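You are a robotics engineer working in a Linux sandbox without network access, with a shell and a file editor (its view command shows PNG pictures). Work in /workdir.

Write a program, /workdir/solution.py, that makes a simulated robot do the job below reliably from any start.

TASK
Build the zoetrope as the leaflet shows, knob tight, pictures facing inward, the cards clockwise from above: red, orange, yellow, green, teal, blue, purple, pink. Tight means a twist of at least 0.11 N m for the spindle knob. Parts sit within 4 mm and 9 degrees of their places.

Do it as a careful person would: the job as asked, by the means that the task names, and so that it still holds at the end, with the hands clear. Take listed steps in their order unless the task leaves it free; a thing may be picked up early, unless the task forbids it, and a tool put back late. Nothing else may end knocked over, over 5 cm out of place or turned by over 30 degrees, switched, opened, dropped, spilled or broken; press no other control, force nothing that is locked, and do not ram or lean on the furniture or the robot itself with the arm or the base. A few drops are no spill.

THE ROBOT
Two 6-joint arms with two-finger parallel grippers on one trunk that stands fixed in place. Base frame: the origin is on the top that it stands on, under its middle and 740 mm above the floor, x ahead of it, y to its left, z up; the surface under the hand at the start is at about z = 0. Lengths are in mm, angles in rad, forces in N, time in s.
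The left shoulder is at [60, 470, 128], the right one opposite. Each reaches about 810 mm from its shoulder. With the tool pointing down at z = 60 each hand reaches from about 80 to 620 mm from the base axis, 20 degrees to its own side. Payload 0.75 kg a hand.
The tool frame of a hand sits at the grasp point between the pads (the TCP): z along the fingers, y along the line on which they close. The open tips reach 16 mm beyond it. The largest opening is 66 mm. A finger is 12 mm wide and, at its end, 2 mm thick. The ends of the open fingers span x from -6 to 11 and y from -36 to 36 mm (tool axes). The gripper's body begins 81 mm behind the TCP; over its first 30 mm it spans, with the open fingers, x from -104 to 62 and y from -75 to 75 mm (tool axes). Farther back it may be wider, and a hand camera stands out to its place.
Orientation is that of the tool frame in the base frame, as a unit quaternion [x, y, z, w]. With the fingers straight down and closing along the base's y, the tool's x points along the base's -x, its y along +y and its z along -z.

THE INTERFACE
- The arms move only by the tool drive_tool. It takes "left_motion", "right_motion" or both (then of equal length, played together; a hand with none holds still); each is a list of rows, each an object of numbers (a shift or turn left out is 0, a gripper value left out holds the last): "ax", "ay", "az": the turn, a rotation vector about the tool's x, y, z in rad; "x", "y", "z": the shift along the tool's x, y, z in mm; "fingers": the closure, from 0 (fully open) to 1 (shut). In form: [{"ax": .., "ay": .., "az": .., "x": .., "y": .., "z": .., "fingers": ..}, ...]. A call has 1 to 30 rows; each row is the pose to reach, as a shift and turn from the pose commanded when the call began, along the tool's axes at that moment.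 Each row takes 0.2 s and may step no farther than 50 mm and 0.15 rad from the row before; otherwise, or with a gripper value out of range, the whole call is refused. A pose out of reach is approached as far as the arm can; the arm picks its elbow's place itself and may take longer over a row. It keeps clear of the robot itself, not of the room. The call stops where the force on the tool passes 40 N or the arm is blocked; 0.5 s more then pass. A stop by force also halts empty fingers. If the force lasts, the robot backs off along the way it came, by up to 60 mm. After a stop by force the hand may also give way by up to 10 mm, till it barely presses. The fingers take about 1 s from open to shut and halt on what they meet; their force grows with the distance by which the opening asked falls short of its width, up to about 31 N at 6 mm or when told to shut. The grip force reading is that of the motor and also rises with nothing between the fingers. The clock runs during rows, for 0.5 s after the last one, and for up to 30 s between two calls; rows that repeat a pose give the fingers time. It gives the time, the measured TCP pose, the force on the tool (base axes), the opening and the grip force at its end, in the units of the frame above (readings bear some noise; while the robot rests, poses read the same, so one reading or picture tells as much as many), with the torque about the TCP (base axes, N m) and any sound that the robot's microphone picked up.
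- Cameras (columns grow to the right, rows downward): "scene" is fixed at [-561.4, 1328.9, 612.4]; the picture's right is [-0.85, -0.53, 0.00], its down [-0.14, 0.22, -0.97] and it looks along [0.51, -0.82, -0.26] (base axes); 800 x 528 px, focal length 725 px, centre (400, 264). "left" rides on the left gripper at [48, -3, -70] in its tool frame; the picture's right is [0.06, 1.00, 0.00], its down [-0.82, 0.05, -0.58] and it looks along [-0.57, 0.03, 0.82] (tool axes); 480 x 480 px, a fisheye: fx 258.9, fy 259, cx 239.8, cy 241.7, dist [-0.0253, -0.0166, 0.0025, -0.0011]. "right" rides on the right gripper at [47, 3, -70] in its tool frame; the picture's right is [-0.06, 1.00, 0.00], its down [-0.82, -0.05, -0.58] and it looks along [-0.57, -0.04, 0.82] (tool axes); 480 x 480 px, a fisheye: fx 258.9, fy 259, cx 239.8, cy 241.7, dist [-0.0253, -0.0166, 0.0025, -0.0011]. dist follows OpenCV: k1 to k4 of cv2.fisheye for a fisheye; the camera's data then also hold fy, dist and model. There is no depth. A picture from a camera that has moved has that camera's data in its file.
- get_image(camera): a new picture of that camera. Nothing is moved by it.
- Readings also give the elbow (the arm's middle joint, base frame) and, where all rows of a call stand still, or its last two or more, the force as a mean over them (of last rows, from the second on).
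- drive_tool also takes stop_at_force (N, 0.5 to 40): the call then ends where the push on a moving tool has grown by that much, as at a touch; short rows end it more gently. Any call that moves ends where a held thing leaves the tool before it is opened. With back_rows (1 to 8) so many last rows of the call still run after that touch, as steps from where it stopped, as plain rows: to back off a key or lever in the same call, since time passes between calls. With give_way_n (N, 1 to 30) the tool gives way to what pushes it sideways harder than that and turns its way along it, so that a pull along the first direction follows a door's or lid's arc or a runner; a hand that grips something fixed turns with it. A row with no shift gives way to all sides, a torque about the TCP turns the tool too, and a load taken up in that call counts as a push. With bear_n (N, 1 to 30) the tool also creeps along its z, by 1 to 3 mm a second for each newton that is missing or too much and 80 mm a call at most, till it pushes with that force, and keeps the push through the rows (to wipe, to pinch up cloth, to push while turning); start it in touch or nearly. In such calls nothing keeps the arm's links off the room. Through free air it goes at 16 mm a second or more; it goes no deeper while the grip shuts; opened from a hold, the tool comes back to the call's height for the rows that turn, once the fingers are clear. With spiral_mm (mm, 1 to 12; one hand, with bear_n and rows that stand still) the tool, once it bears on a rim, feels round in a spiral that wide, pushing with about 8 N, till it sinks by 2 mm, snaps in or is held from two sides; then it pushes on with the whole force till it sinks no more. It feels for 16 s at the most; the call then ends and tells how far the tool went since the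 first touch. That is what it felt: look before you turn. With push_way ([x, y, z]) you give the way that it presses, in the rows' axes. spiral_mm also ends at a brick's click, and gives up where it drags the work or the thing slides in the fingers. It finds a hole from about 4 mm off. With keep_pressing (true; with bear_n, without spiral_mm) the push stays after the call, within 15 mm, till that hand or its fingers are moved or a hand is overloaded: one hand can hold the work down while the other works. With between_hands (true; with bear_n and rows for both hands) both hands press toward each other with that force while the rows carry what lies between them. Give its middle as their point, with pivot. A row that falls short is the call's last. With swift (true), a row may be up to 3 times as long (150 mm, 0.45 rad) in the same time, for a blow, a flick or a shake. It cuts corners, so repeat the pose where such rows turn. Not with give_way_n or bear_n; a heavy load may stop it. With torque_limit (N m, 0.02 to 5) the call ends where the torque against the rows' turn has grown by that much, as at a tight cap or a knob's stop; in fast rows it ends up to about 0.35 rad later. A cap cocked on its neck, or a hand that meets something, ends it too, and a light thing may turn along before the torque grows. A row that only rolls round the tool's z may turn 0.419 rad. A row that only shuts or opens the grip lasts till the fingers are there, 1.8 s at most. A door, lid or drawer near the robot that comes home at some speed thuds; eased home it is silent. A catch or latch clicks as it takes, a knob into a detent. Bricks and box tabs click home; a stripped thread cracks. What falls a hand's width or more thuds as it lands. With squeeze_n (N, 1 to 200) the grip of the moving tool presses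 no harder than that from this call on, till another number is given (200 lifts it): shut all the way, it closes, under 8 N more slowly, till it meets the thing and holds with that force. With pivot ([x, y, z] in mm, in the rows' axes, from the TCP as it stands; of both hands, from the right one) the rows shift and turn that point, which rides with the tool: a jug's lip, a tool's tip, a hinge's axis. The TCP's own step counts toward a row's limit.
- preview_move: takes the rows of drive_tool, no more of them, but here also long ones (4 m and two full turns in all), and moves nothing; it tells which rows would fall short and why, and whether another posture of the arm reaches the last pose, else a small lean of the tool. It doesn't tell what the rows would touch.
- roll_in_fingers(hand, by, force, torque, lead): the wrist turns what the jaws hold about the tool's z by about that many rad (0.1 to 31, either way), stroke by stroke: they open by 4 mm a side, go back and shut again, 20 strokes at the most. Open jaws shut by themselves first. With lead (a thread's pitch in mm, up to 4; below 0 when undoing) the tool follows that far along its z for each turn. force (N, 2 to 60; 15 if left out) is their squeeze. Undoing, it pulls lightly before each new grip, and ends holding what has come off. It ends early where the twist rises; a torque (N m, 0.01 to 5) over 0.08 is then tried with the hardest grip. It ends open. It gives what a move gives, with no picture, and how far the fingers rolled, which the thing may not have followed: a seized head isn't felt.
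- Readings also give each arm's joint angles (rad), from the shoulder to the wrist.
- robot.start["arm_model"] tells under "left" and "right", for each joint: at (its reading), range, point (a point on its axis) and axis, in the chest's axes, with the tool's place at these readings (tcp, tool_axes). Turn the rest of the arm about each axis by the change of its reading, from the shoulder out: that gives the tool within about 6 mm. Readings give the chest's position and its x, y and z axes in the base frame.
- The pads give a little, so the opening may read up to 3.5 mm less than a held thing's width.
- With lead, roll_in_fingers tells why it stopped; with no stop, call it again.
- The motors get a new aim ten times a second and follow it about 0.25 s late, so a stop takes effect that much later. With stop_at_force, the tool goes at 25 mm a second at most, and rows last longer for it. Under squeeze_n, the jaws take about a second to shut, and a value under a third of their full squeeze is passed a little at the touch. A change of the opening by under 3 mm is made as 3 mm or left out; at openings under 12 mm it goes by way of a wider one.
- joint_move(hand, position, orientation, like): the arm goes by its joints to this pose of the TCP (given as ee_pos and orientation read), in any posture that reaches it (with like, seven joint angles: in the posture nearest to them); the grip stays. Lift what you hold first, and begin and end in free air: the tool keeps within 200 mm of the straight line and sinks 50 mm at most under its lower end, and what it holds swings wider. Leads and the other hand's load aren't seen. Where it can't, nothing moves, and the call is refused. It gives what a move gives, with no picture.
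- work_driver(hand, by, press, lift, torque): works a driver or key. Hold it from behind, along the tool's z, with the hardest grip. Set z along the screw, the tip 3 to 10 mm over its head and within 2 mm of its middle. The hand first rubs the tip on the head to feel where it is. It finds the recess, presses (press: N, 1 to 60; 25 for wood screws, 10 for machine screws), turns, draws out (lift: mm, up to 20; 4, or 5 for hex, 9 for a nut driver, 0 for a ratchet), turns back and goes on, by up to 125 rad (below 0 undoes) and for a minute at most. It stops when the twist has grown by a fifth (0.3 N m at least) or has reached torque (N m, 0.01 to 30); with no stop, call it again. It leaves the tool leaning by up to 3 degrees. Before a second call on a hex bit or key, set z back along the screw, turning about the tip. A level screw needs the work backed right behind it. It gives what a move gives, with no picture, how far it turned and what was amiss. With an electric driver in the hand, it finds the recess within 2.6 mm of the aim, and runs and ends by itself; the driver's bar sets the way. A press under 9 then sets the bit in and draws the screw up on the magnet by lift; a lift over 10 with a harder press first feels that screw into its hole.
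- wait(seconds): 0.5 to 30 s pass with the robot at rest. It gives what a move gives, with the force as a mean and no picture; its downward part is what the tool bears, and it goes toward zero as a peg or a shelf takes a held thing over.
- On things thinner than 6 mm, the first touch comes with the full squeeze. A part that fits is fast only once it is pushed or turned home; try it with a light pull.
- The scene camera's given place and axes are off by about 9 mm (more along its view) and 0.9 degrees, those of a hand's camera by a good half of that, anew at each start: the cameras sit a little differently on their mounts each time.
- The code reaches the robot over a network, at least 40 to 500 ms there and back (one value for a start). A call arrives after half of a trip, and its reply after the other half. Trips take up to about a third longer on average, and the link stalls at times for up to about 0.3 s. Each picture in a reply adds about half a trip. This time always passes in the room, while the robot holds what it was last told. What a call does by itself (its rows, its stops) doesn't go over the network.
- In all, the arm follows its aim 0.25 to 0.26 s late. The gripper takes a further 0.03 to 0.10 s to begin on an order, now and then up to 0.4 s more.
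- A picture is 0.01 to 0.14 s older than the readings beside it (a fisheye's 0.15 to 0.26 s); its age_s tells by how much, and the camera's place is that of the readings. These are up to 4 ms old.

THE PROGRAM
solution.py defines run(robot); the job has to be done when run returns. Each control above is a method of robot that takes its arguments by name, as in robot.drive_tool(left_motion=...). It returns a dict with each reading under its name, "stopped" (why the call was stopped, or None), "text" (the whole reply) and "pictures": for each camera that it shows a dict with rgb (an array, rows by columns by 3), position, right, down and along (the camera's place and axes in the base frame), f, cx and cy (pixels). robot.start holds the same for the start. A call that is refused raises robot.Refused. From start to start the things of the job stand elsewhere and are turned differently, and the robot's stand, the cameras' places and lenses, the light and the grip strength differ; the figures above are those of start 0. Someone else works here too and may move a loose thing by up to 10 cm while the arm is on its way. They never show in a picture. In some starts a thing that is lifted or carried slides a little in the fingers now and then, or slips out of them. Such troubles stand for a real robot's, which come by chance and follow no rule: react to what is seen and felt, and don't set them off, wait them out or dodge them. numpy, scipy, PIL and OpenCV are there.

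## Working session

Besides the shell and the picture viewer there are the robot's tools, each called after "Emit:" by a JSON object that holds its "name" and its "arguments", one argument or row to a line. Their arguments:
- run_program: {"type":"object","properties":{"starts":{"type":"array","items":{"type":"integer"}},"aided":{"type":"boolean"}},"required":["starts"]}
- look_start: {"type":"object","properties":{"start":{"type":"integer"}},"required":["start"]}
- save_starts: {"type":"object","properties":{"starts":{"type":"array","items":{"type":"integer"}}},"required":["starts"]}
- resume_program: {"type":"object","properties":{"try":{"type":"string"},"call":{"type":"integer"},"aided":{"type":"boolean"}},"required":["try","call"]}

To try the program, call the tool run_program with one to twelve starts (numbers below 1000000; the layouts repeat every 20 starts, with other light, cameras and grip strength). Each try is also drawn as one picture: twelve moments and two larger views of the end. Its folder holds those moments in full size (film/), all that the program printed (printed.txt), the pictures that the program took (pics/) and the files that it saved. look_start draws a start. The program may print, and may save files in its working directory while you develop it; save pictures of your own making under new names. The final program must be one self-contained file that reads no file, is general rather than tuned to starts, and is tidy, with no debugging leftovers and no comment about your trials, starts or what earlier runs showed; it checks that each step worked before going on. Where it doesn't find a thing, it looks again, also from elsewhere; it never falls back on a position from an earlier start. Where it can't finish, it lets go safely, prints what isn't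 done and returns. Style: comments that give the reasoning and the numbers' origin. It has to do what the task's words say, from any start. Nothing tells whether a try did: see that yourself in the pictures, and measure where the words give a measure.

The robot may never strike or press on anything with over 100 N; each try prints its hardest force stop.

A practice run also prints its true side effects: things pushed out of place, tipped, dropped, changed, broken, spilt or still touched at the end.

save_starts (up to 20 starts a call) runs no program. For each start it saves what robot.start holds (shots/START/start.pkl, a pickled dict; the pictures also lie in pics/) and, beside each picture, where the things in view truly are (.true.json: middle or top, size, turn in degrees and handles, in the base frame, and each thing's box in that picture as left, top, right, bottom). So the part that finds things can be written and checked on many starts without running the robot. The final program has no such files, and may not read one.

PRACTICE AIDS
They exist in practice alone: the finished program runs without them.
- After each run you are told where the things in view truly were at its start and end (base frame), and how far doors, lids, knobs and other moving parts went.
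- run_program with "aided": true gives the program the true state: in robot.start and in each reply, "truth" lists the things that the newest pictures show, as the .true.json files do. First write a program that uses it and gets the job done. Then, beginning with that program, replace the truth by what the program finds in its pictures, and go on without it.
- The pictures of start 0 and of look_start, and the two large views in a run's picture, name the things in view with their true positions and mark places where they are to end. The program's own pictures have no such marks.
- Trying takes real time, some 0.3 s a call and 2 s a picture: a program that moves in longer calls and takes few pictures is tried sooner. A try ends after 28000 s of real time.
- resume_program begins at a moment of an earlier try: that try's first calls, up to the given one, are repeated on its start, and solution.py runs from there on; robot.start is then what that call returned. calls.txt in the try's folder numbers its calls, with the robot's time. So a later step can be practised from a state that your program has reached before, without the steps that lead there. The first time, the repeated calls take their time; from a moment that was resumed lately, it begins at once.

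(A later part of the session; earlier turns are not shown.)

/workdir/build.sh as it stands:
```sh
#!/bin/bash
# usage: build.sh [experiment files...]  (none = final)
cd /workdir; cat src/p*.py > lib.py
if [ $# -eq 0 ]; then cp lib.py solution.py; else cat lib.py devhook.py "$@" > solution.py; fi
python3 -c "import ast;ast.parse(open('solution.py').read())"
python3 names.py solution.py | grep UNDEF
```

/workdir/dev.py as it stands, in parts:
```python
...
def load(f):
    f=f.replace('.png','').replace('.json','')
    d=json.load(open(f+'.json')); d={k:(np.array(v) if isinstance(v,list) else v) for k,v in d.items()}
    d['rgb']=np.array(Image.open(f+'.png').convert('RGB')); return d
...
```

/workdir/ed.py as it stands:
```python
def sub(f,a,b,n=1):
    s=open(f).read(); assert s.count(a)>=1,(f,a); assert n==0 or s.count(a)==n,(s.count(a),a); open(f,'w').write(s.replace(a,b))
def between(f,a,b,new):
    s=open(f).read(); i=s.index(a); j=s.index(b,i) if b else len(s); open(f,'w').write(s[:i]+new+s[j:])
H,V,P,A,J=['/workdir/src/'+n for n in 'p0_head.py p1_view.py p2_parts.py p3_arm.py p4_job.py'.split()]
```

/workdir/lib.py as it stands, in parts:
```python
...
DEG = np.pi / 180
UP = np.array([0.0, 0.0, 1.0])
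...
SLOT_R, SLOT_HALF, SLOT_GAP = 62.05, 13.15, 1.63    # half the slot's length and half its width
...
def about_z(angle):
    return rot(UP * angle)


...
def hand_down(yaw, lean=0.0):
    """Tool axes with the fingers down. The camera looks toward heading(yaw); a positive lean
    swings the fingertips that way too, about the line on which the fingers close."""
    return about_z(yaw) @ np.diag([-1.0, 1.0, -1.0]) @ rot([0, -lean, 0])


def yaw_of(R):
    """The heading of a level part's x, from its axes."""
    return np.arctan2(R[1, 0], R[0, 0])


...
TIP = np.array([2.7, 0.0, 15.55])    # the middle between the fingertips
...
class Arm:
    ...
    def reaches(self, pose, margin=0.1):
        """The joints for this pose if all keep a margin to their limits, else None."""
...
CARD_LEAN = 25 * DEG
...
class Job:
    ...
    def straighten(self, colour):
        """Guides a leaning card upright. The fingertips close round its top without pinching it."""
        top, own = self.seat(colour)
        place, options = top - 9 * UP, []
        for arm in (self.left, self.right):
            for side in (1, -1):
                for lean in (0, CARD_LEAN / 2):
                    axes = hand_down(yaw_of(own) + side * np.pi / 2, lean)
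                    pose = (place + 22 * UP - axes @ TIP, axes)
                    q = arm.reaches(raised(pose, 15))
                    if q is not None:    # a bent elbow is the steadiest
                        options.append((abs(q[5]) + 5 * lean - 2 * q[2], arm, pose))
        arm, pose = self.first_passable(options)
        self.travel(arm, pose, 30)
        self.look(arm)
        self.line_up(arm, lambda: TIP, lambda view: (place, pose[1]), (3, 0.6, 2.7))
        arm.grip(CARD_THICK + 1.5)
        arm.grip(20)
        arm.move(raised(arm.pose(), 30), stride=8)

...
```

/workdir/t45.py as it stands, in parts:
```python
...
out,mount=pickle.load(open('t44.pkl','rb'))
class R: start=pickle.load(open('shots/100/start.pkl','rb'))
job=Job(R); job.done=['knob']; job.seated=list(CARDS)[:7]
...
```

```bash
cd /workdir && cat > t51.py <<'E'
from dev import *
from lib import *
class R: start=pickle.load(open('shots/100/start.pkl','rb'))
for bx in (298,348,368):
    j=Job(R); j.right.calibration.x[:3]=[-bx,49,0]; out=[]
    for a in range(0,360,20):
        own=about_z(a*DEG); place=np.array([10,0,112.])+own@[SLOT_R,0,0]; o=[]
        for arm in (j.left,j.right):
            for side in (1,-1):
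                for lean in (0,CARD_LEAN/2):
                    axes=hand_down(yaw_of(own)+side*np.pi/2,lean); q=arm.reaches((place+37*UP-axes@TIP,axes))
                    if q is not None: o.append((abs(q[5])+5*lean-2*q[2],arm.hand[0],round(lean/DEG),round(q[2],2),round(q[5],1)))
        out.append('%d:%d%s'%(a,len(o),min(o)[1:] if o else None))
    print(bx,' '.join(out).replace('np.float64','').replace("'",''))
E
python3 t51.py; grep -h "held card" runs/030_*/log.txt runs/029_*/log.txt runs/028_*/log.txt | awk -F'[][]' '{split($2,a," "); print a[3]}' | sort -n | awk '{a[NR]=$1} END{print a[1],a[int(NR/2)],a[int(NR*.9)],a[NR-2],a[NR-1],a[NR],NR}'; grep -h SLID runs/030_*/log.txt runs/029_*/log.txt runs/028_*/log.txt | tr -s ' ' | tr '\n' ' '; ./build.sh devrun.py
```

```text
298 0:4(r, 0, (0.83), (-0.6)) 20:4(r, 0, (0.67), (-1.0)) 40:4(l, 12, (0.9), (0.2)) 60:7(l, 0, (0.59), (0.5)) 80:7(l, 0, (0.8), (0.9)) 100:7(l, 0, (0.91), (1.3)) 120:8(r, 0, (0.84), (0.6)) 140:8(r, 0, (1.0), (0.3)) 160:5(r, 0, (1.15), (-0.1)) 180:7(r, 0, (1.28), (-0.4)) 200:5(r, 0, (1.38), (-0.8)) 220:5(r, 0, (1.44), (-1.2)) 240:4(r, 0, (1.47), (1.6)) 260:4(r, 0, (1.44), (1.2)) 280:4(r, 0, (1.37), (0.8)) 300:4(r, 0, (1.27), (0.4)) 320:2(r, 0, (1.14), (0.0)) 340:4(r, 0, (0.99), (-0.3))
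348 0:3(r, 0, (0.34), (-0.7)) 20:1(r, 12, (0.6), (-1.1)) 40:1(l, 12, (0.59), (0.1)) 60:1(l, 12, (0.8), (0.5)) 80:4(l, 0, (0.4), (0.8)) 100:5(l, 0, (0.64), (1.2)) 120:7(r, 0, (0.56), (0.5)) 140:7(r, 0, (0.81), (0.2)) 160:5(r, 0, (0.99), (-0.1)) 180:5(r, 0, (1.14), (-0.5)) 200:5(r, 0, (1.25), (-0.9)) 220:4(r, 0, (1.31), (-1.3)) 240:4(r, 0, (1.32), (1.5)) 260:4(r, 0, (1.28), (1.1)) 280:4(r, 0, (1.2), (0.7)) 300:4(r, 0, (1.07), (0.3)) 320:2(r, 0, (0.9), (-0.0)) 340:3(r, 0, (0.69), (-0.4))
368 0:1(r, 12, (0.74), (-0.8)) 20:0None 40:1(l, 12, (0.3), (0.0)) 60:1(l, 12, (0.67), (0.4)) 80:1(l, 12, (0.76), (0.8)) 100:4(l, 0, (0.45), (1.1)) 120:7(r, 12, (0.92), (0.5)) 140:5(r, 0, (0.7), (0.2)) 160:3(r, 0, (0.91), (-0.2)) 180:5(r, 0, (1.07), (-0.5)) 200:5(r, 0, (1.18), (-0.9)) 220:4(r, 0, (1.25), (-1.3)) 240:4(r, 0, (1.25), (1.4)) 260:4(r, 0, (1.21), (1.0)) 280:4(r, 0, (1.11), (0.7)) 300:4(r, 0, (0.97), (0.3)) 320:2(r, 0, (0.77), (-0.1)) 340:3(r, 0, (0.47), (-0.4))
-6.8 -4.1 -2.2 2.6 2.8 2.9 141
 SLID [3.3 0. 7. ]  SLID [1.4 0. 3. ]  SLID [0.9 0. 1.9]  SLID [1.5 0. 3.4]  SLID [1.8 0. 3.9]  SLID [2.3 0. 5. ]  SLID [0.9 0. 1.9]  SLID [1.8 0. 3.9]  SLID [1.9 0. 4.1]  SLID [ 4.9 0. 11.5]  SLID [2.5 0. 6. ]  SLID [ 4.7 0. 10.9]  SLID [3.3 0. 8. ]  SLID [3.4 0. 7.8]  SLID [ 5.2 0. 12.2]  SLID [4.3 0. 9.6]  SLID [ 5.5 0. 12.1]  SLID [1.2 0. 2.6]  SLID [3.9 0. 8.9]  SLID [1.3 0. 2.6]  SLID [1.7 0. 3.5]  SLID [ 5.1 0. 11.4]  SLID [1.8 0. 3.9]  SLID [ 4.8 0. 10.9]  SLID [0.9 0. 1.9]  SLID [3.6 0. 7.9] 
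```

```bash
cd /workdir && python3 - <<'E'
from ed import *
sub(J,"for lean in (0, CARD_LEAN / 2):","for lean in (0, CARD_LEAN / 2, CARD_LEAN):")
E
./build.sh devrun.py; grep SLID runs/030_*/log.txt runs/029_*/log.txt | tr -s ' '
```

```text
runs/030_start11/log.txt: SLID [3.3 0. 7. ]
runs/030_start11/log.txt: SLID [1.4 0. 3. ]
runs/030_start12/log.txt: SLID [0.9 0. 1.9]
runs/030_start9/log.txt: SLID [1.5 0. 3.4]
runs/030_start9/log.txt: SLID [1.8 0. 3.9]
runs/029_start9/log.txt: SLID [2.3 0. 5. ]
runs/029_start9/log.txt: SLID [0.9 0. 1.9]
runs/029_start9/log.txt: SLID [1.8 0. 3.9]
runs/029_start9/log.txt: SLID [1.9 0. 4.1]
```

Emit:
{"name": "run_program", "arguments": {
  "starts": [112,113,114,115,116,117,118,119,120,121,124,126],
  "aided": true
}}

```text
start 112: the program ran to its end; ended at 763 s after 657 calls; force stops 0; side effects: none; picture: runs/035_start112/film.png
truly, at the start (base frame, mm): bearing collar middle [137.0, -70.0, 8.0], turned 68.0 degrees; slotted turntable middle [320.0, 271.0, 22.0], turned -171.0 degrees; red picture card middle [433.0, 161.0, 49.0], turned -90.0 degrees; orange picture card middle [348.0, -199.0, 49.0], turned -90.0 degrees; yellow picture card middle [433.0, -184.0, 49.0], turned -90.0 degrees; green picture card middle [433.0, 91.0, 49.0], turned -90.0 degrees; teal picture card middle [348.0, -284.0, 49.0], turned -90.0 degrees; blue picture card middle [433.0, -324.0, 49.0], turned -90.0 degrees; purple picture card middle [433.0, 231.0, 49.0], turned -90.0 degrees; pink picture card middle [433.0, -254.0, 49.0], turned -90.0 degrees; spindle knob middle [280.0, -53.0, 14.0], turned 98.0 degrees; spindle stand middle [358.0, -49.0, 45.0], turned -90.0 degrees; zoetrope kit board middle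 [348.0, -49.0, 13.0], turned -90.0 degrees; zoetrope leaflet middle [639.0, -21.0, 133.0], turned -98.0 degrees
truly, at the end (base frame, mm): bearing collar middle [376.0, -92.0, 33.0], turned 10.0 degrees; slotted turntable middle [401.0, -17.0, 62.0], turned -155.0 degrees; red picture card middle [433.0, 161.0, 49.0], turned -90.0 degrees; orange picture card middle [348.0, -199.0, 49.0], turned -90.0 degrees; yellow picture card middle [433.0, -184.0, 49.0], turned -90.0 degrees; green picture card middle [433.0, 91.0, 49.0], turned -90.0 degrees; teal picture card middle [348.0, -284.0, 49.0], turned -90.0 degrees; blue picture card middle [433.0, -324.0, 49.0], turned -90.0 degrees; purple picture card middle [433.0, 231.0, 49.0], turned -90.0 degrees; pink picture card middle [433.0, -254.0, 49.0], turned -90.0 degrees; spindle knob middle [280.0, -53.0, 14.0], turned 98.0 degrees; spindle stand middle [358.0, -49.0, 45.0], turned -90.0 degrees; zoetrope kit board middle [348.0, -49.0, 13.0], turned -90.0 degrees
Stopped: the turntable is nowhere to be seen. Not done: turntable, knob, red card, orange card, yellow card, green card, teal card, blue card, purple card, pink card, straightening the cards

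start 113: the program ran to its end; ended at 1238 s after 757 calls; force stops 0; side effects: none; picture: runs/035_start113/film.png
truly, at the start (base frame, mm): bearing collar middle [129.0, -139.0, 8.0], turned 149.0 degrees; slotted turntable middle [286.0, 173.0, 22.0], turned 139.0 degrees; red picture card middle [433.0, 161.0, 49.0], turned -90.0 degrees; orange picture card middle [348.0, -199.0, 49.0], turned -90.0 degrees; yellow picture card middle [433.0, -184.0, 49.0], turned -90.0 degrees; green picture card middle [433.0, 91.0, 49.0], turned -90.0 degrees; teal picture card middle [348.0, -284.0, 49.0], turned -90.0 degrees; blue picture card middle [433.0, -324.0, 49.0], turned -90.0 degrees; purple picture card middle [433.0, 231.0, 49.0], turned -90.0 degrees; pink picture card middle [433.0, -254.0, 49.0], turned -90.0 degrees; spindle knob middle [282.0, -26.0, 14.0], turned 12.0 degrees; spindle stand middle [358.0, -49.0, 45.0], turned -90.0 degrees; zoetrope kit board middle [348.0, -49.0, 13.0], turned -90.0 degrees; zoetrope leaflet middle [638.0, 54.0, 133.0], turned -94.0 degrees
truly, at the end (base frame, mm): slotted turntable middle [358.0, -49.0, 56.0], turned 0.0 degrees; red picture card middle [357.0, -111.0, 81.0], turned -180.0 degrees; orange picture card middle [314.0, -92.0, 81.0], turned 135.0 degrees; yellow picture card middle [296.0, -48.0, 81.0], turned 90.0 degrees; green picture card middle [314.0, -5.0, 81.0], turned 45.0 degrees; teal picture card middle [358.0, 13.0, 81.0], turned 1.0 degrees; blue picture card middle [402.0, -5.0, 81.0], turned -45.0 degrees; purple picture card middle [420.0, -49.0, 81.0], turned -90.0 degrees; pink picture card middle [401.0, -93.0, 81.0], turned -136.0 degrees; spindle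 knob middle [358.0, -49.0, 79.0], turned 128.0 degrees; spindle stand middle [358.0, -49.0, 45.0], turned -90.0 degrees; zoetrope kit board middle [348.0, -48.0, 13.0], turned -90.0 degrees
The zoetrope is built.

start 114: the program ran to its end; ended at 1241 s after 906 calls; force stops 0; side effects: none; picture: runs/035_start114/film.png
truly, at the start (base frame, mm): bearing collar middle [209.0, -167.0, 12.0], turned 130.0 degrees; slotted turntable middle [275.0, 151.0, 22.0], turned 142.0 degrees; red picture card middle [433.0, 161.0, 49.0], turned -90.0 degrees; orange picture card middle [348.0, -199.0, 49.0], turned -90.0 degrees; yellow picture card middle [433.0, -184.0, 49.0], turned -90.0 degrees; green picture card middle [433.0, 91.0, 49.0], turned -90.0 degrees; teal picture card middle [348.0, -284.0, 49.0], turned -90.0 degrees; blue picture card middle [433.0, -324.0, 49.0], turned -90.0 degrees; purple picture card middle [433.0, 231.0, 49.0], turned -90.0 degrees; pink picture card middle [433.0, -254.0, 49.0], turned -90.0 degrees; spindle knob middle [297.0, -241.0, 14.0], turned -81.0 degrees; spindle stand middle [358.0, -49.0, 45.0], turned -90.0 degrees; zoetrope kit board middle [348.0, -49.0, 13.0], turned -90.0 degrees; zoetrope leaflet middle [611.0, -140.0, 133.0], turned -86.0 degrees
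truly, at the end (base frame, mm): slotted turntable middle [358.0, -49.0, 56.0], turned 0.0 degrees; red picture card middle [358.0, -111.0, 81.0], turned 180.0 degrees; orange picture card middle [314.0, -93.0, 81.0], turned 135.0 degrees; yellow picture card middle [296.0, -49.0, 81.0], turned 89.0 degrees; green picture card middle [315.0, -5.0, 81.0], turned 45.0 degrees; teal picture card middle [358.0, 13.0, 81.0], turned 0.0 degrees; blue picture card middle [402.0, -5.0, 81.0], turned -46.0 degrees; purple picture card middle [420.0, -49.0, 81.0], turned -90.0 degrees; pink picture card middle [402.0, -93.0, 81.0], turned -136.0 degrees; spindle knob middle [358.0, -49.0, 79.0], turned -15.0 degrees; spindle stand middle [358.0, -49.0, 45.0], turned -90.0 degrees; zoetrope kit board middle [348.0, -49.0, 13.0], turned -90.0 degrees; zoetrope leaflet middle [611.0, -140.0, 133.0], turned -86.0 degrees
The zoetrope is built.

start 115: the program ran to its end; ended at 1203 s after 865 calls; force stops 0; side effects: none; picture: runs/035_start115/film.png
truly, at the start (base frame, mm): bearing collar middle [166.0, -84.0, 8.0], turned -139.0 degrees; slotted turntable middle [256.0, 165.0, 22.0], turned -34.0 degrees; red picture card middle [433.0, 161.0, 49.0], turned -90.0 degrees; orange picture card middle [348.0, -199.0, 49.0], turned -90.0 degrees; yellow picture card middle [433.0, -184.0, 49.0], turned -90.0 degrees; green picture card middle [433.0, 91.0, 49.0], turned -90.0 degrees; teal picture card middle [348.0, -284.0, 49.0], turned -90.0 degrees; blue picture card middle [433.0, -324.0, 49.0], turned -90.0 degrees; purple picture card middle [433.0, 231.0, 49.0], turned -90.0 degrees; pink picture card middle [433.0, -254.0, 49.0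], turned -90.0 degrees; spindle knob middle [291.0, -345.0, 14.0], turned -97.0 degrees; spindle stand middle [358.0, -49.0, 45.0], turned -90.0 degrees; zoetrope kit board middle [348.0, -49.0, 13.0], turned -90.0 degrees; zoetrope leaflet middle [602.0, 33.0, 133.0], turned -88.0 degrees
truly, at the end (base frame, mm): slotted turntable middle [357.0, -49.0, 56.0], turned 179.0 degrees; red picture card middle [356.0, -111.0, 81.0], turned 179.0 degrees; orange picture card middle [313.0, -92.0, 81.0], turned 134.0 degrees; yellow picture card middle [295.0, -48.0, 81.0], turned 89.0 degrees; green picture card middle [314.0, -5.0, 81.0], turned 45.0 degrees; teal picture card middle [358.0, 13.0, 81.0], turned -1.0 degrees; blue picture card middle [402.0, -6.0, 81.0], turned -46.0 degrees; purple picture card middle [419.0, -50.0, 81.0], turned -91.0 degrees; pink picture card middle [400.0, -94.0, 81.0], turned -136.0 degrees; spindle knob middle [358.0, -49.0, 79.0], turned -64.0 degrees; spindle stand middle [358.0, -49.0, 45.0], turned -90.0 degrees; zoetrope kit board middle [348.0, -49.0, 13.0], turned -90.0 degrees; zoetrope leaflet middle [602.0, 33.0, 133.0], turned -88.0 degrees
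The zoetrope is built.

start 116: the program ran to its end; ended at 1071 s after 718 calls; force stops 0; side effects: none; picture: runs/035_start116/film.png
truly, at the start (base frame, mm): bearing collar middle [182.0, -133.0, 15.0], turned -90.0 degrees; slotted turntable middle [256.0, 266.0, 22.0], turned 30.0 degrees; red picture card middle [383.0, 161.0, 49.0], turned -90.0 degrees; orange picture card middle [298.0, -199.0, 49.0], turned -90.0 degrees; yellow picture card middle [383.0, -184.0, 49.0], turned -90.0 degrees; green picture card middle [383.0, 91.0, 49.0], turned -90.0 degrees; teal picture card middle [298.0, -284.0, 49.0], turned -90.0 degrees; blue picture card middle [383.0, -324.0, 49.0], turned -90.0 degrees; purple picture card middle [383.0, 231.0, 49.0], turned -90.0 degrees; pink picture card middle [383.0, -254.0, 49.0], turned -90.0 degrees; spindle knob middle [414.0, -133.0, 14.0], turned 171.0 degrees; spindle stand middle [308.0, -49.0, 45.0], turned -90.0 degrees; zoetrope kit board middle [298.0, -49.0, 13.0], turned -90.0 degrees; zoetrope leaflet middle [572.0, -1.0, 133.0], turned -97.0 degrees
truly, at the end (base frame, mm): slotted turntable middle [308.0, -49.0, 56.0], turned -135.0 degrees; red picture card middle [307.0, -111.0, 81.0], turned 180.0 degrees; orange picture card middle [263.0, -93.0, 81.0], turned 134.0 degrees; yellow picture card middle [246.0, -49.0, 81.0], turned 90.0 degrees; green picture card middle [264.0, -5.0, 81.0], turned 45.0 degrees; teal picture card middle [308.0, 13.0, 81.0], turned 0.0 degrees; blue picture card middle [352.0, -5.0, 81.0], turned -46.0 degrees; purple picture card middle [370.0, -49.0, 81.0], turned -91.0 degrees; pink picture card middle [351.0, -93.0, 81.0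], turned -136.0 degrees; spindle knob middle [308.0, -49.0, 79.0], turned 43.0 degrees; spindle stand middle [308.0, -49.0, 45.0], turned -90.0 degrees; zoetrope kit board middle [298.0, -49.0, 13.0], turned -90.0 degrees
The zoetrope is built.

start 117: the program ran to its end; ended at 1240 s after 805 calls; force stops 0; side effects: none; picture: runs/035_start117/film.png
truly, at the start (base frame, mm): bearing collar middle [153.0, -94.0, 8.0], turned -25.0 degrees; slotted turntable middle [244.0, 163.0, 22.0], turned 160.0 degrees; red picture card middle [433.0, 161.0, 49.0], turned -90.0 degrees; orange picture card middle [348.0, -199.0, 49.0], turned -90.0 degrees; yellow picture card middle [433.0, -184.0, 49.0], turned -90.0 degrees; green picture card middle [433.0, 91.0, 49.0], turned -90.0 degrees; teal picture card middle [348.0, -284.0, 49.0], turned -90.0 degrees; blue picture card middle [433.0, -324.0, 49.0], turned -90.0 degrees; purple picture card middle [433.0, 231.0, 49.0], turned -90.0 degrees; pink picture card middle [433.0, -254.0, 49.0], turned -90.0 degrees; spindle knob middle [236.0, 25.0, 14.0], turned 163.0 degrees; spindle stand middle [358.0, -49.0, 45.0], turned -90.0 degrees; zoetrope kit board middle [348.0, -49.0, 13.0], turned -90.0 degrees; zoetrope leaflet middle [636.0, -169.0, 133.0], turned -85.0 degrees
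truly, at the end (base frame, mm): slotted turntable middle [357.0, -49.0, 56.0], turned -2.0 degrees; red picture card middle [355.0, -111.0, 81.0], turned 178.0 degrees; orange picture card middle [312.0, -92.0, 81.0], turned 133.0 degrees; yellow picture card middle [295.0, -48.0, 81.0], turned 89.0 degrees; green picture card middle [315.0, -4.0, 81.0], turned 43.0 degrees; teal picture card middle [359.0, 13.0, 81.0], turned -2.0 degrees; blue picture card middle [402.0, -7.0, 81.0], turned -46.0 degrees; purple picture card middle [419.0, -51.0, 81.0], turned -92.0 degrees; pink picture card middle [399.0, -95.0, 81.0], turned -136.0 degrees; spindle knob middle [357.0, -49.0, 79.0], turned 148.0 degrees; spindle stand middle [357.0, -49.0, 45.0], turned -90.0 degrees; zoetrope kit board middle [348.0, -49.0, 13.0], turned -90.0 degrees; zoetrope leaflet middle [636.0, -169.0, 133.0], turned -85.0 degrees
The zoetrope is built.

start 118: the program ran to its end; ended at 1225 s after 747 calls; force stops 0; side effects: none; picture: runs/035_start118/film.png
truly, at the start (base frame, mm): bearing collar middle [110.0, -82.0, 8.0], turned 85.0 degrees; slotted turntable middle [230.0, 240.0, 22.0], turned 72.0 degrees; red picture card middle [383.0, 161.0, 49.0], turned -90.0 degrees; orange picture card middle [298.0, -199.0, 49.0], turned -90.0 degrees; yellow picture card middle [383.0, -184.0, 49.0], turned -90.0 degrees; green picture card middle [383.0, 91.0, 49.0], turned -90.0 degrees; teal picture card middle [298.0, -284.0, 49.0], turned -90.0 degrees; blue picture card middle [383.0, -324.0, 49.0], turned -90.0 degrees; purple picture card middle [383.0, 231.0, 49.0], turned -90.0 degrees; pink picture card middle [383.0, -254.0, 49.0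], turned -90.0 degrees; spindle knob middle [218.0, 54.0, 14.0], turned -87.0 degrees; spindle stand middle [308.0, -49.0, 45.0], turned -90.0 degrees; zoetrope kit board middle [298.0, -49.0, 13.0], turned -90.0 degrees; zoetrope leaflet middle [565.0, 61.0, 133.0], turned -88.0 degrees
truly, at the end (base frame, mm): slotted turntable middle [307.0, -48.0, 56.0], turned -89.0 degrees; red picture card middle [308.0, -110.0, 81.0], turned -179.0 degrees; orange picture card middle [264.0, -93.0, 81.0], turned 136.0 degrees; yellow picture card middle [245.0, -49.0, 81.0], turned 91.0 degrees; green picture card middle [263.0, -5.0, 81.0], turned 46.0 degrees; teal picture card middle [306.0, 14.0, 81.0], turned 1.0 degrees; blue picture card middle [351.0, -4.0, 81.0], turned -44.0 degrees; purple picture card middle [369.0, -48.0, 81.0], turned -90.0 degrees; pink picture card middle [351.0, -92.0, 81.0], turned -134.0 degrees; spindle knob middle [307.0, -49.0, 79.0], turned -95.0 degrees; spindle stand middle [307.0, -49.0, 45.0], turned -90.0 degrees; zoetrope kit board middle [298.0, -49.0, 13.0], turned -90.0 degrees; zoetrope leaflet middle [565.0, 61.0, 133.0], turned -88.0 degrees
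The zoetrope is built.

start 119: the program ran to its end; ended at 1239 s after 753 calls; force stops 0; side effects: none; picture: runs/035_start119/film.png
truly, at the start (base frame, mm): bearing collar middle [168.0, -106.0, 8.0], turned 169.0 degrees; slotted turntable middle [327.0, 136.0, 22.0], turned -108.0 degrees; red picture card middle [433.0, 161.0, 49.0], turned -90.0 degrees; orange picture card middle [348.0, -199.0, 49.0], turned -90.0 degrees; yellow picture card middle [433.0, -184.0, 49.0], turned -90.0 degrees; green picture card middle [433.0, 91.0, 49.0], turned -90.0 degrees; teal picture card middle [348.0, -284.0, 49.0], turned -90.0 degrees; blue picture card middle [433.0, -324.0, 49.0], turned -90.0 degrees; purple picture card middle [433.0, 231.0, 49.0], turned -90.0 degrees; pink picture card middle [433.0, -254.0, 49.0], turned -90.0 degrees; spindle knob middle [477.0, -140.0, 14.0], turned 11.0 degrees; spindle stand middle [358.0, -49.0, 45.0], turned -90.0 degrees; zoetrope kit board middle [348.0, -49.0, 13.0], turned -90.0 degrees; zoetrope leaflet middle [644.0, -135.0, 133.0], turned -100.0 degrees
truly, at the end (base frame, mm): slotted turntable middle [358.0, -48.0, 56.0], turned 90.0 degrees; red picture card middle [359.0, -110.0, 81.0], turned 180.0 degrees; orange picture card middle [315.0, -93.0, 81.0], turned 136.0 degrees; yellow picture card middle [296.0, -49.0, 81.0], turned 90.0 degrees; green picture card middle [314.0, -5.0, 81.0], turned 45.0 degrees; teal picture card middle [358.0, 13.0, 81.0], turned 1.0 degrees; blue picture card middle [402.0, -4.0, 81.0], turned -45.0 degrees; purple picture card middle [420.0, -48.0, 81.0], turned -90.0 degrees; pink picture card middle [402.0, -92.0, 81.0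], turned -135.0 degrees; spindle knob middle [358.0, -48.0, 79.0], turned -104.0 degrees; spindle stand middle [358.0, -48.0, 45.0], turned -90.0 degrees; zoetrope kit board middle [348.0, -49.0, 13.0], turned -90.0 degrees
The zoetrope is built.

start 120: the program ran to its end; ended at 1181 s after 750 calls; force stops 0; side effects: none; picture: runs/035_start120/film.png
truly, at the start (base frame, mm): bearing collar middle [252.0, -110.0, 15.0], turned 69.0 degrees; slotted turntable middle [285.0, 259.0, 22.0], turned 104.0 degrees; red picture card middle [433.0, 161.0, 49.0], turned -90.0 degrees; orange picture card middle [348.0, -199.0, 49.0], turned -90.0 degrees; yellow picture card middle [433.0, -184.0, 49.0], turned -90.0 degrees; green picture card middle [433.0, 91.0, 49.0], turned -90.0 degrees; teal picture card middle [348.0, -284.0, 49.0], turned -90.0 degrees; blue picture card middle [433.0, -324.0, 49.0], turned -90.0 degrees; purple picture card middle [433.0, 231.0, 49.0], turned -90.0 degrees; pink picture card middle [433.0, -254.0, 49.0], turned -90.0 degrees; spindle knob middle [470.0, -397.0, 10.0], turned 97.0 degrees; spindle stand middle [358.0, -49.0, 45.0], turned -90.0 degrees; zoetrope kit board middle [348.0, -49.0, 13.0], turned -90.0 degrees; zoetrope leaflet middle [627.0, -104.0, 133.0], turned -84.0 degrees
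truly, at the end (base frame, mm): slotted turntable middle [358.0, -49.0, 56.0], turned -45.0 degrees; red picture card middle [358.0, -111.0, 81.0], turned 180.0 degrees; orange picture card middle [314.0, -92.0, 81.0], turned 135.0 degrees; yellow picture card middle [296.0, -48.0, 81.0], turned 90.0 degrees; green picture card middle [314.0, -5.0, 81.0], turned 45.0 degrees; teal picture card middle [358.0, 13.0, 81.0], turned 1.0 degrees; blue picture card middle [402.0, -5.0, 81.0], turned -45.0 degrees; purple picture card middle [420.0, -49.0, 81.0], turned -91.0 degrees; pink picture card middle [402.0, -93.0, 81.0], turned -135.0 degrees; spindle knob middle [358.0, -49.0, 79.0], turned -107.0 degrees; zoetrope kit board middle [348.0, -49.0, 13.0], turned -90.0 degrees
The zoetrope is built.

start 121: the program ran to its end; ended at 1060 s after 803 calls; force stops 0; side effects: none; picture: runs/035_start121/film.png
truly, at the start (base frame, mm): bearing collar middle [135.0, -113.0, 8.0], turned 36.0 degrees; slotted turntable middle [264.0, 150.0, 22.0], turned -115.0 degrees; red picture card middle [433.0, 161.0, 49.0], turned -90.0 degrees; orange picture card middle [348.0, -199.0, 49.0], turned -90.0 degrees; yellow picture card middle [433.0, -184.0, 49.0], turned -90.0 degrees; green picture card middle [433.0, 91.0, 49.0], turned -90.0 degrees; teal picture card middle [348.0, -284.0, 49.0], turned -90.0 degrees; blue picture card middle [433.0, -324.0, 49.0], turned -90.0 degrees; purple picture card middle [433.0, 231.0, 49.0], turned -90.0 degrees; pink picture card middle [433.0, -254.0, 49.0], turned -90.0 degrees; spindle knob middle [275.0, -103.0, 14.0], turned 178.0 degrees; spindle stand middle [358.0, -49.0, 45.0],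 turned -90.0 degrees; zoetrope kit board middle [348.0, -49.0, 13.0], turned -90.0 degrees; zoetrope leaflet middle [653.0, -136.0, 133.0], turned -94.0 degrees
truly, at the end (base frame, mm): slotted turntable middle [358.0, -49.0, 56.0], turned 88.0 degrees; red picture card middle [355.0, -111.0, 81.0], turned 178.0 degrees; orange picture card middle [312.0, -91.0, 81.0], turned 133.0 degrees; yellow picture card middle [296.0, -47.0, 81.0], turned 88.0 degrees; green picture card middle [316.0, -4.0, 81.0], turned 42.0 degrees; teal picture card middle [361.0, 13.0, 81.0], turned -3.0 degrees; blue picture card middle [404.0, -7.0, 81.0], turned -47.0 degrees; purple picture card middle [420.0, -52.0, 81.0], turned -92.0 degrees; pink picture card middle [400.0, -95.0, 81.0], turned -137.0 degrees; spindle knob middle [358.0, -49.0, 79.0], turned -151.0 degrees; spindle stand middle [358.0, -49.0, 45.0], turned -90.0 degrees; zoetrope kit board middle [348.0, -49.0, 13.0], turned -90.0 degrees
The zoetrope is built.

start 124: the program ran to its end; ended at 1362 s after 784 calls; force stops 0; side effects: none; picture: runs/035_start124/film.png
truly, at the start (base frame, mm): bearing collar middle [211.0, -168.0, 13.0], turned -104.0 degrees; slotted turntable middle [306.0, 122.0, 22.0], turned 34.0 degrees; red picture card middle [433.0, 161.0, 49.0], turned -90.0 degrees; orange picture card middle [348.0, -199.0, 49.0], turned -90.0 degrees; yellow picture card middle [433.0, -184.0, 49.0], turned -90.0 degrees; green picture card middle [433.0, 91.0, 49.0], turned -90.0 degrees; teal picture card middle [348.0, -284.0, 49.0], turned -90.0 degrees; blue picture card middle [433.0, -324.0, 49.0], turned -90.0 degrees; purple picture card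 middle [433.0, 231.0, 49.0], turned -90.0 degrees; pink picture card middle [433.0, -254.0, 49.0], turned -90.0 degrees; spindle knob middle [475.0, -325.0, 14.0], turned -132.0 degrees; spindle stand middle [358.0, -49.0, 45.0], turned -90.0 degrees; zoetrope kit board middle [348.0, -49.0, 13.0], turned -90.0 degrees; zoetrope leaflet middle [648.0, -51.0, 133.0], turned -81.0 degrees
truly, at the end (base frame, mm): slotted turntable middle [357.0, -50.0, 56.0], turned -86.0 degrees; red picture card middle [362.0, -111.0, 81.0], turned -176.0 degrees; orange picture card middle [317.0, -96.0, 81.0], turned 139.0 degrees; yellow picture card middle [296.0, -54.0, 81.0], turned 94.0 degrees; green picture card middle [311.0, -9.0, 81.0], turned 49.0 degrees; teal picture card middle [353.0, 12.0, 81.0], turned 4.0 degrees; blue picture card middle [398.0, -3.0, 81.0], turned -41.0 degrees; purple picture card middle [419.0, -46.0, 81.0], turned -86.0 degrees; pink picture card middle [404.0, -90.0, 81.0], turned -131.0 degrees; spindle knob middle [358.0, -50.0, 79.0], turned 111.0 degrees; spindle stand middle [358.0, -50.0, 45.0], turned -90.0 degrees; zoetrope kit board middle [348.0, -49.0, 13.0], turned -90.0 degrees
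The zoetrope is built.

start 126: the program ran to its end; ended at 1206 s after 786 calls; force stops 0; side effects: none; picture: runs/035_start126/film.png
truly, at the start (base frame, mm): bearing collar middle [222.0, -131.0, 15.0], turned 47.0 degrees; slotted turntable middle [252.0, 188.0, 22.0], turned 121.0 degrees; red picture card middle [433.0, 161.0, 49.0], turned -90.0 degrees; orange picture card middle [348.0, -199.0, 49.0], turned -90.0 degrees; yellow picture card middle [433.0, -184.0, 49.0], turned -90.0 degrees; green picture card middle [433.0, 91.0, 49.0], turned -90.0 degrees; teal picture card middle [348.0, -284.0, 49.0], turned -90.0 degrees; blue picture card middle [433.0, -324.0, 49.0], turned -90.0 degrees; purple picture card middle [433.0, 231.0, 49.0], turned -90.0 degrees; pink picture card middle [433.0, -254.0, 49.0], turned -90.0 degrees; spindle knob middle [212.0, 7.0, 11.0], turned 74.0 degrees; spindle stand middle [358.0, -49.0, 45.0], turned -90.0 degrees; zoetrope kit board middle [348.0, -49.0, 13.0], turned -90.0 degrees; zoetrope leaflet middle [633.0, 58.0, 133.0], turned -89.0 degrees
truly, at the end (base frame, mm): slotted turntable middle [358.0, -49.0, 56.0], turned -1.0 degrees; red picture card middle [356.0, -111.0, 81.0], turned 179.0 degrees; orange picture card middle [313.0, -92.0, 81.0], turned 134.0 degrees; yellow picture card middle [296.0, -48.0, 81.0], turned 89.0 degrees; green picture card middle [315.0, -4.0, 81.0], turned 44.0 degrees; teal picture card middle [359.0, 13.0, 81.0], turned 0.0 degrees; blue picture card middle [402.0, -6.0, 81.0], turned -46.0 degrees; purple picture card middle [420.0, -50.0, 81.0], turned -91.0 degrees; pink picture card middle [401.0, -94.0, 81.0], turned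 -135.0 degrees; spindle knob middle [358.0, -49.0, 79.0], turned -107.0 degrees; spindle stand middle [358.0, -49.0, 45.0], turned -90.0 degrees; zoetrope kit board middle [348.0, -49.0, 13.0], turned -90.0 degrees
The zoetrope is built.
```

```bash
cd /workdir
grep -v -E "passes" runs/035_start112/log.txt | cut -c1-190 | sed -n 14,135p
```

```text
  pick collar [call 23 t 31]
    choose_grasp collar -> (right ([-190.4  -58.4   19.5] R[ 0.  0. 75.])) 
    move right ([-190.4  -58.4  128. ] R[ 0.  0. 75.])  err [-0.4 -1.8 -1.5]
    look right -> v9  [-179.3  -51.4  125.2][-0.  -0.4 75.2] PRED [ 1.1  1.  -0. ] w40.0 
    sight v9 collar -> ([-231.   -20.8    8. ] R[ 0. -0. -0.]) T:[-211.  -21.    8.] y68 t0
    choose_grasp collar -> (right ([-230.5  -21.3   19.8] R[-10.5  10.5 135. ])) 
    move right ([-230.5  -21.3  128. ] R[-10.5  10.5 135. ])  err [ 0.1  0.6 -0.6]
    look right -> v10  [-200.2  -13.8  123.3][-10.3  10.1 134.1] PRED [4.  0.9 2.9] w40.0 
    sight v10 collar -> ([-210.9  -40.7    8. ] R[ 0. -0. -0.]) T:[-211.  -21.    8.] y68 t0
    choose_grasp collar -> (right ([-210.9  -41.4   19.8] R[ 0.  14.8 90. ])) 
    move right ([-210.9  -41.4  128. ] R[ 0.  14.8 90. ])  err [ 1.4 -0.4  0.6]
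    look right -> v11  [-203.4  -42.7  128.3][-1.2 15.1 90.5] PRED [ 1.5 -1.1  1.4] w40.0 
    sight v11 collar -> ([-211.1  -20.7    8. ] R[ 0. -0. -0.]) T:[-211.  -21.    8.] y68 t0
    choose_grasp collar -> (right ([-210.9  -21.4   19.8] R[ -3.8  14.3 105. ])) 
    move right ([-210.9  -21.4  128. ] R[ -3.8  14.3 105. ])  err [ 0.7  0.2 -0.3]
    look right -> v12  [-207.5  -15.5  130.4][ -4.6  14.2 105.1] PRED [0.9 1.8 1.7] w40.0 
    sight v12 collar -> ([-211.   -20.8    8.1] R[ 0. -0. -0.]) T:[-211.  -21.    8.] y68 t0
    move right ([-210.9  -21.5   64.9] R[ -3.8  14.3 105. ]) 14 err [0.2 0.2 1.3]
    look right -> v13  [-209.   -24.    69.5][ -4.1  14.4 105.2] PRED [ 0.2 -0.5  1.6] w40.0 
    sight v13 collar -> ([-210.9  -21.     8.2] R[ 0. -0. -0.]) T:[-211.  -21.    8.] y68 t0
    move right ([-210.7  -21.6   39.9] R[ -3.8  14.3 105. ]) 6 err [ 0.2 -0.  -0.1]
    look right -> v14  [-209.3  -22.5   43.7][ -3.9  14.3 105. ] PRED [-0.1 -0.2  2. ] w40.0 
    sight v14 collar -> ([-210.8  -20.8    8.3] R[ 0. -0. -0.]) T:[-211.  -21.    8.] y68 t0
    move right ([-210.7  -21.5   20. ] R[ -3.8  14.3 105. ]) 4 err [-0.3 -0.5 -0. ]
    look right -> v15  [-210.6  -23.6   22.2][ -3.7  14.1 104.8] PRED [-0.2 -0.6  1.6] w40.0 
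    sight v15 collar -> ([-210.8  -20.9    8.2] R[-0. -0. -0.]) T:[-211.  -21.    8.] y68 t0
      grip 0 15 -> 22.400 
      move right ([-210.3  -23.1   50.5] R[ -3.7  14.3 105. ]) 8 err [ 1.2 -0.1 -0.7]
    close_on right collar v15 -> True 
  pick -> right 
  put_on_spindle right [call 60 t 91]
    move right ([ 27.6 -42.  134.9] R[ 9.2 11.3 50.9])  err [ 0.6 -0.2  0.6]
    move right ([ 27.6 -42.  120.9] R[ 9.2 11.3 50.9]) 5 err [0.1 0.7 0.6]
    line_up right   (0.550 0.550 5) [call 62 t 96]
      look right -> v16  [  8.2 -35.6 122.1][ 8.4 11.8 51.6] PRED [-2.4  0.8  0.2] w22.1 T:[ 10. -33. 108.] y15 t1
      check_load right v16 -> None [ 0.8 -0.  14.1] lean 14.7 at [  9.8 -33.3 108.3] T:[ 10. -33. 108.] y15 t1
      see_stand v16 -> None [29.33, -39.95] 
      move right ([ 27.6 -42.1 108.9] R[ 9.3 11.2 50.4]) 3 err [-0.6 -0.   0.2]
      look right -> v17  [ 24.5 -42.2 109.3][ 9.3 11.2 50.8] PRED [-1.2  0.5  0.2] w22.1 T:[ 26. -40.  95.] y14 t0
      check_load right v17 -> None [ 0.8  0.  14.2] lean 14.7 at [ 26.3 -40.   95.4] T:[ 26. -40.  95.] y14 t0
      see_stand v17 -> None [29.33, -39.95] 
      look right -> v18  [ 26.8 -42.9 109.8][ 9.9 11.  50.3] PRED [-0.7  0.3  0.3] w22.1 T:[ 29. -41.  96.] y14 t1
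      check_load right v18 -> None [ 0.8  0.  14.2] lean 14.7 at [ 28.8 -40.8  95.9] T:[ 29. -41.  96.] y14 t1
      see_stand v18 -> None [29.33, -39.95] 
      look right -> v19  [ 27.5 -41.9 110.4][10.2 11.3 50.3]  w22.1 T:[ 30. -39.  96.] y14 t1
      check_load right v19 -> None [ 0.8  0.  14.2] lean 14.7 at [ 29.6 -39.7  96.5] T:[ 30. -39.  96.] y14 t1
      see_stand v19 -> None [29.33, -39.95] 
    line_up -> v19 
      move right ([ 28.1 -42.1  96.6] R[10.1 11.2 50.3]) 3.0 err [0.3 0.4 0.7]
    lower right v19 [ 2.8  0.  21.9] 75.000 -> None 
    look right -> v20  [ 27.3 -42.2  97.4][10.2 11.4 50.3]  w22.1 T:[ 29. -40.  83.] y14 t1
    check_load right v20 -> None [ 0.8 -0.  14.1] lean 14.7 at [ 29.3 -40.   83.6] T:[ 29. -40.  83.] y14 t1
      move right ([ 27.6 -41.9  55. ] R[10.1 11.3 50.3]) 3.0 err [0.1 1.  0.6]
    lower right v20 [ 2.9 -0.  21.9] 33.000 4 -> None 
    grip 38.000 -> 38.100 
    move right ([ 28.1 -41.2 135. ] R[10.4 11.3 50.2]) 12 err [-0.6  0.4 -0.5]
  look right -> v21  [ 27.1 -39.8 134.6][10.1 11.3 50.3]  w38.1 
  height_on_spindle v21 collar -> 30.548 T:[ 29. -41.  33.] y13 t0
  see_stand v21 -> None [29.33, -39.95] 
CHECKPOINT room call 83 t 115.9
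KNOB T:[-68.  -4.  14.] y98 t0
CHECKPOINT turntable call 83 t 115.9
KNOB T:[-68.  -4.  14.] y98 t0
mount turntable [call 83 t 116]
  pick turntable [call 83 t 116]
      move right ([ -70. -320.  215.] R[ 0.  0. 20.])  err [-0.7  1.  -0.1]
    choose_grasp turntable -> (left ([-29.8 262.7  38. ] R[ 17.1 -17.1 -45. ])) 
    move left ([-29.8 262.7 128. ] R[ 17.1 -17.1 -45. ])  err [ 0.6 -0.5  0.4]
    look left -> v22  [-28.1 263.3 126.4][ 19.9 -15.5 -44.7]  w45.8 
    sight v22 turntable -> ([-28.  260.   21.8] R[0.1 0.  8.9]) T:[-28. 320.  22.] y-171 t0
    move left ([-30.  262.   84.7] R[ 17.1 -17.1 -45. ]) 14 err [ 0.2  0.2 -0.2]
    look left -> v23  [-30.9 260.6  86.2][ 17.7 -17.2 -45.2]  w45.8 
    sight v23 turntable -> ([-28.  260.2  22.1] R[0.1 0.  9. ]) T:[-28. 320.  22.] y-171 t0
    move left ([-30.  262.2  60.1] R[ 17.1 -17.1 -45. ]) 6 err [ 1.2 -0.6  0.3]
    look left -> v24  [-29.8 261.   62.2][ 17.4 -17.3 -45.3] PRED [-0.2 -0.1  0.8] w45.8 
    sight v24 turntable -> ([-28.  260.2  22.1] R[0.1 0.  9. ]) T:[-28. 320.  22.] y-171 t0
    move left ([-30.  262.2  40.1] R[ 17.1 -17.1 -45. ]) 4 err [1.3 1.  0.9]
    look left -> v25  [-29.6 262.9  42.7][ 17.2 -17.  -44.7] PRED [-0.3 -0.   0.9] w45.8 
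    sight v25 turntable -> ([-28.  260.2  22.1] R[0.1 0.  9. ]) T:[-28. 320.  22.] y-171 t0
      grip 0 15 -> 29.100 
      move left ([-30.  263.   71.7] R[ 17.2 -17.1 -44.7]) 8 err [-0.6  0.7 -0.2]
    close_on left turntable v25 -> True 
  pick -> left 
  put_on_spindle left [call 99 t 143]
    move left ([ 27.8 -37.3 148.6] R[ 12.4 -20.8 -59.1])  err [-2.3 -1.1 -0.4]
    move left ([ 27.8 -37.3 134.6] R[ 12.4 -20.8 -59.1]) 5 err [-1.3 -0.8  1.6]
    line_up left   (0.550 0.550 5) [call 101 t 148]
      look left -> v26  [ 37.  -38.4 147.8][ 12.5 -20.3 -58.9] PRED [ 2.6 -0.8 -0.3] w29.1 T:[ 58.  20. 127.] y175 t1
      check_load left v26 -> None [ 6.1  0.1 20.3] lean 25.0 at [ 38.6 -40.8 126.9] T:[ 58.  20. 127.] y175 t1
      move left ([ 27.7 -37.4 122.9] R[ 12.3 -20.9 -59.5]) 3 err [-1.7 -0.7  0.9]
      look left -> v27  [ 29.  -38.6 123.4][ 11.5 -20.8 -59.9] PRED [ 1.3 -0.4 -0.3] w29.1 T:[ 50.  19. 103.] y174 t1
      check_load left v27 -> None [ 6.1  0.1 20.3] lean 25.0 at [ 30.3 -41.1 102.4] T:[ 50.  19. 103.] y174 t1
      look left -> v28  [ 28.6 -37.8 123. ][ 11.4 -20.5 -59.5] PRED [ 0.8 -0.  -0.4] w29.1 T:[ 50.  20. 102.] y174 t1
      check_load left v28 -> None [ 6.1  0.1 20.3] lean 25.0 at [ 29.9 -40.3 102. ] T:[ 50.  20. 102.] y174 t1
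    line_up -> v28 
      move left ([ 27.9 -37.8 111.4] R[ 11.7 -20.7 -59.4]) 3.0 err [ 2.  -1.4  4.2]
    lower left v28 [12.4  0.1 33.9] 75.000 -> None 
    look left -> v29  [ 30.4 -39.3 115.2][ 11.6 -21.1 -58.9]  w29.4 T:[51. 19. 95.] y175 t5
    check_load left v29 -> None [ 6.2  0.2 19.9] lean 28.8 at [ 31.7 -41.7  94.5] T:[51. 19. 95.] y175 t5
      move left ([ 30.  -39.2  92.9] R[ 11.9 -21.2 -58.9]) 3.0 err [ 4.6 -3.1 13.1]
    lower left v29 [13.4  0.2 33.1] 57.000 4 -> None 
    grip 44.000 -> 44.200 
    move left ([ 35.3 -41.1 135. ] R[ 12.5 -22.5 -57.4]) 12 err [ 0.4 -1.1  0.5]
  look left -> v30  [ 36.  -42.5 134.9][ 12.6 -22.8 -57.7] PRED [ 0.1 -0.1 -0.8] w44.2 
  height_on_spindle TROUBLE the turntable does not show on the spindle
mount TROUBLE the turntable does not show on the spindle
recover  [call 119 t 164]
mount turntable [call 119 t 164]
  move left ([-70. 370. 215.] R[  0.   0. -20.])  err [-0.6  0.5  1.4]
  move right ([ 29.3 -39.9 135. ] R[ 0.   0.  51.4])  err [-2.3 -1.4 -2.4]
  look right -> v31  [ 30.1 -37.6 134.8][-0.2 -0.3 51.8] PRED [0.8 0.7 0.2] w44.2 
  height_on_spindle TROUBLE the turntable does not show on the spindle
mount TROUBLE the turntable does not show on the spindle
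recover  [call 123 t 173]
mount turntable [call 123 t 173]
  pick turntable [call 123 t 173]
    search turntable  [0. 0. 0.] [call 123 t 173]
      move right ([  0.   0. 190.] R[ 0.   0.  56.5])  err [-0.  -0.9 -2. ]
      look right -> v32  [  5.1   3.5 188.2][-0.5 -0.5 56.6] PRED [2.  1.3 0.4] w65.9 
      move right ([-60.   0. 190.] R[ 0.   0.  61.9])  err [-0.1 -0.  -0.9]
      look right -> v33  [-58.4  -2.  188.1][-0.4 -0.4 61.8] PRED [ 0.8 -0.2 -0. ] w65.9 
      move right ([ -60. -130.  190.] R[ 0.   0.  52.8])  err [ 1.1 -1.4 -0.2]
```

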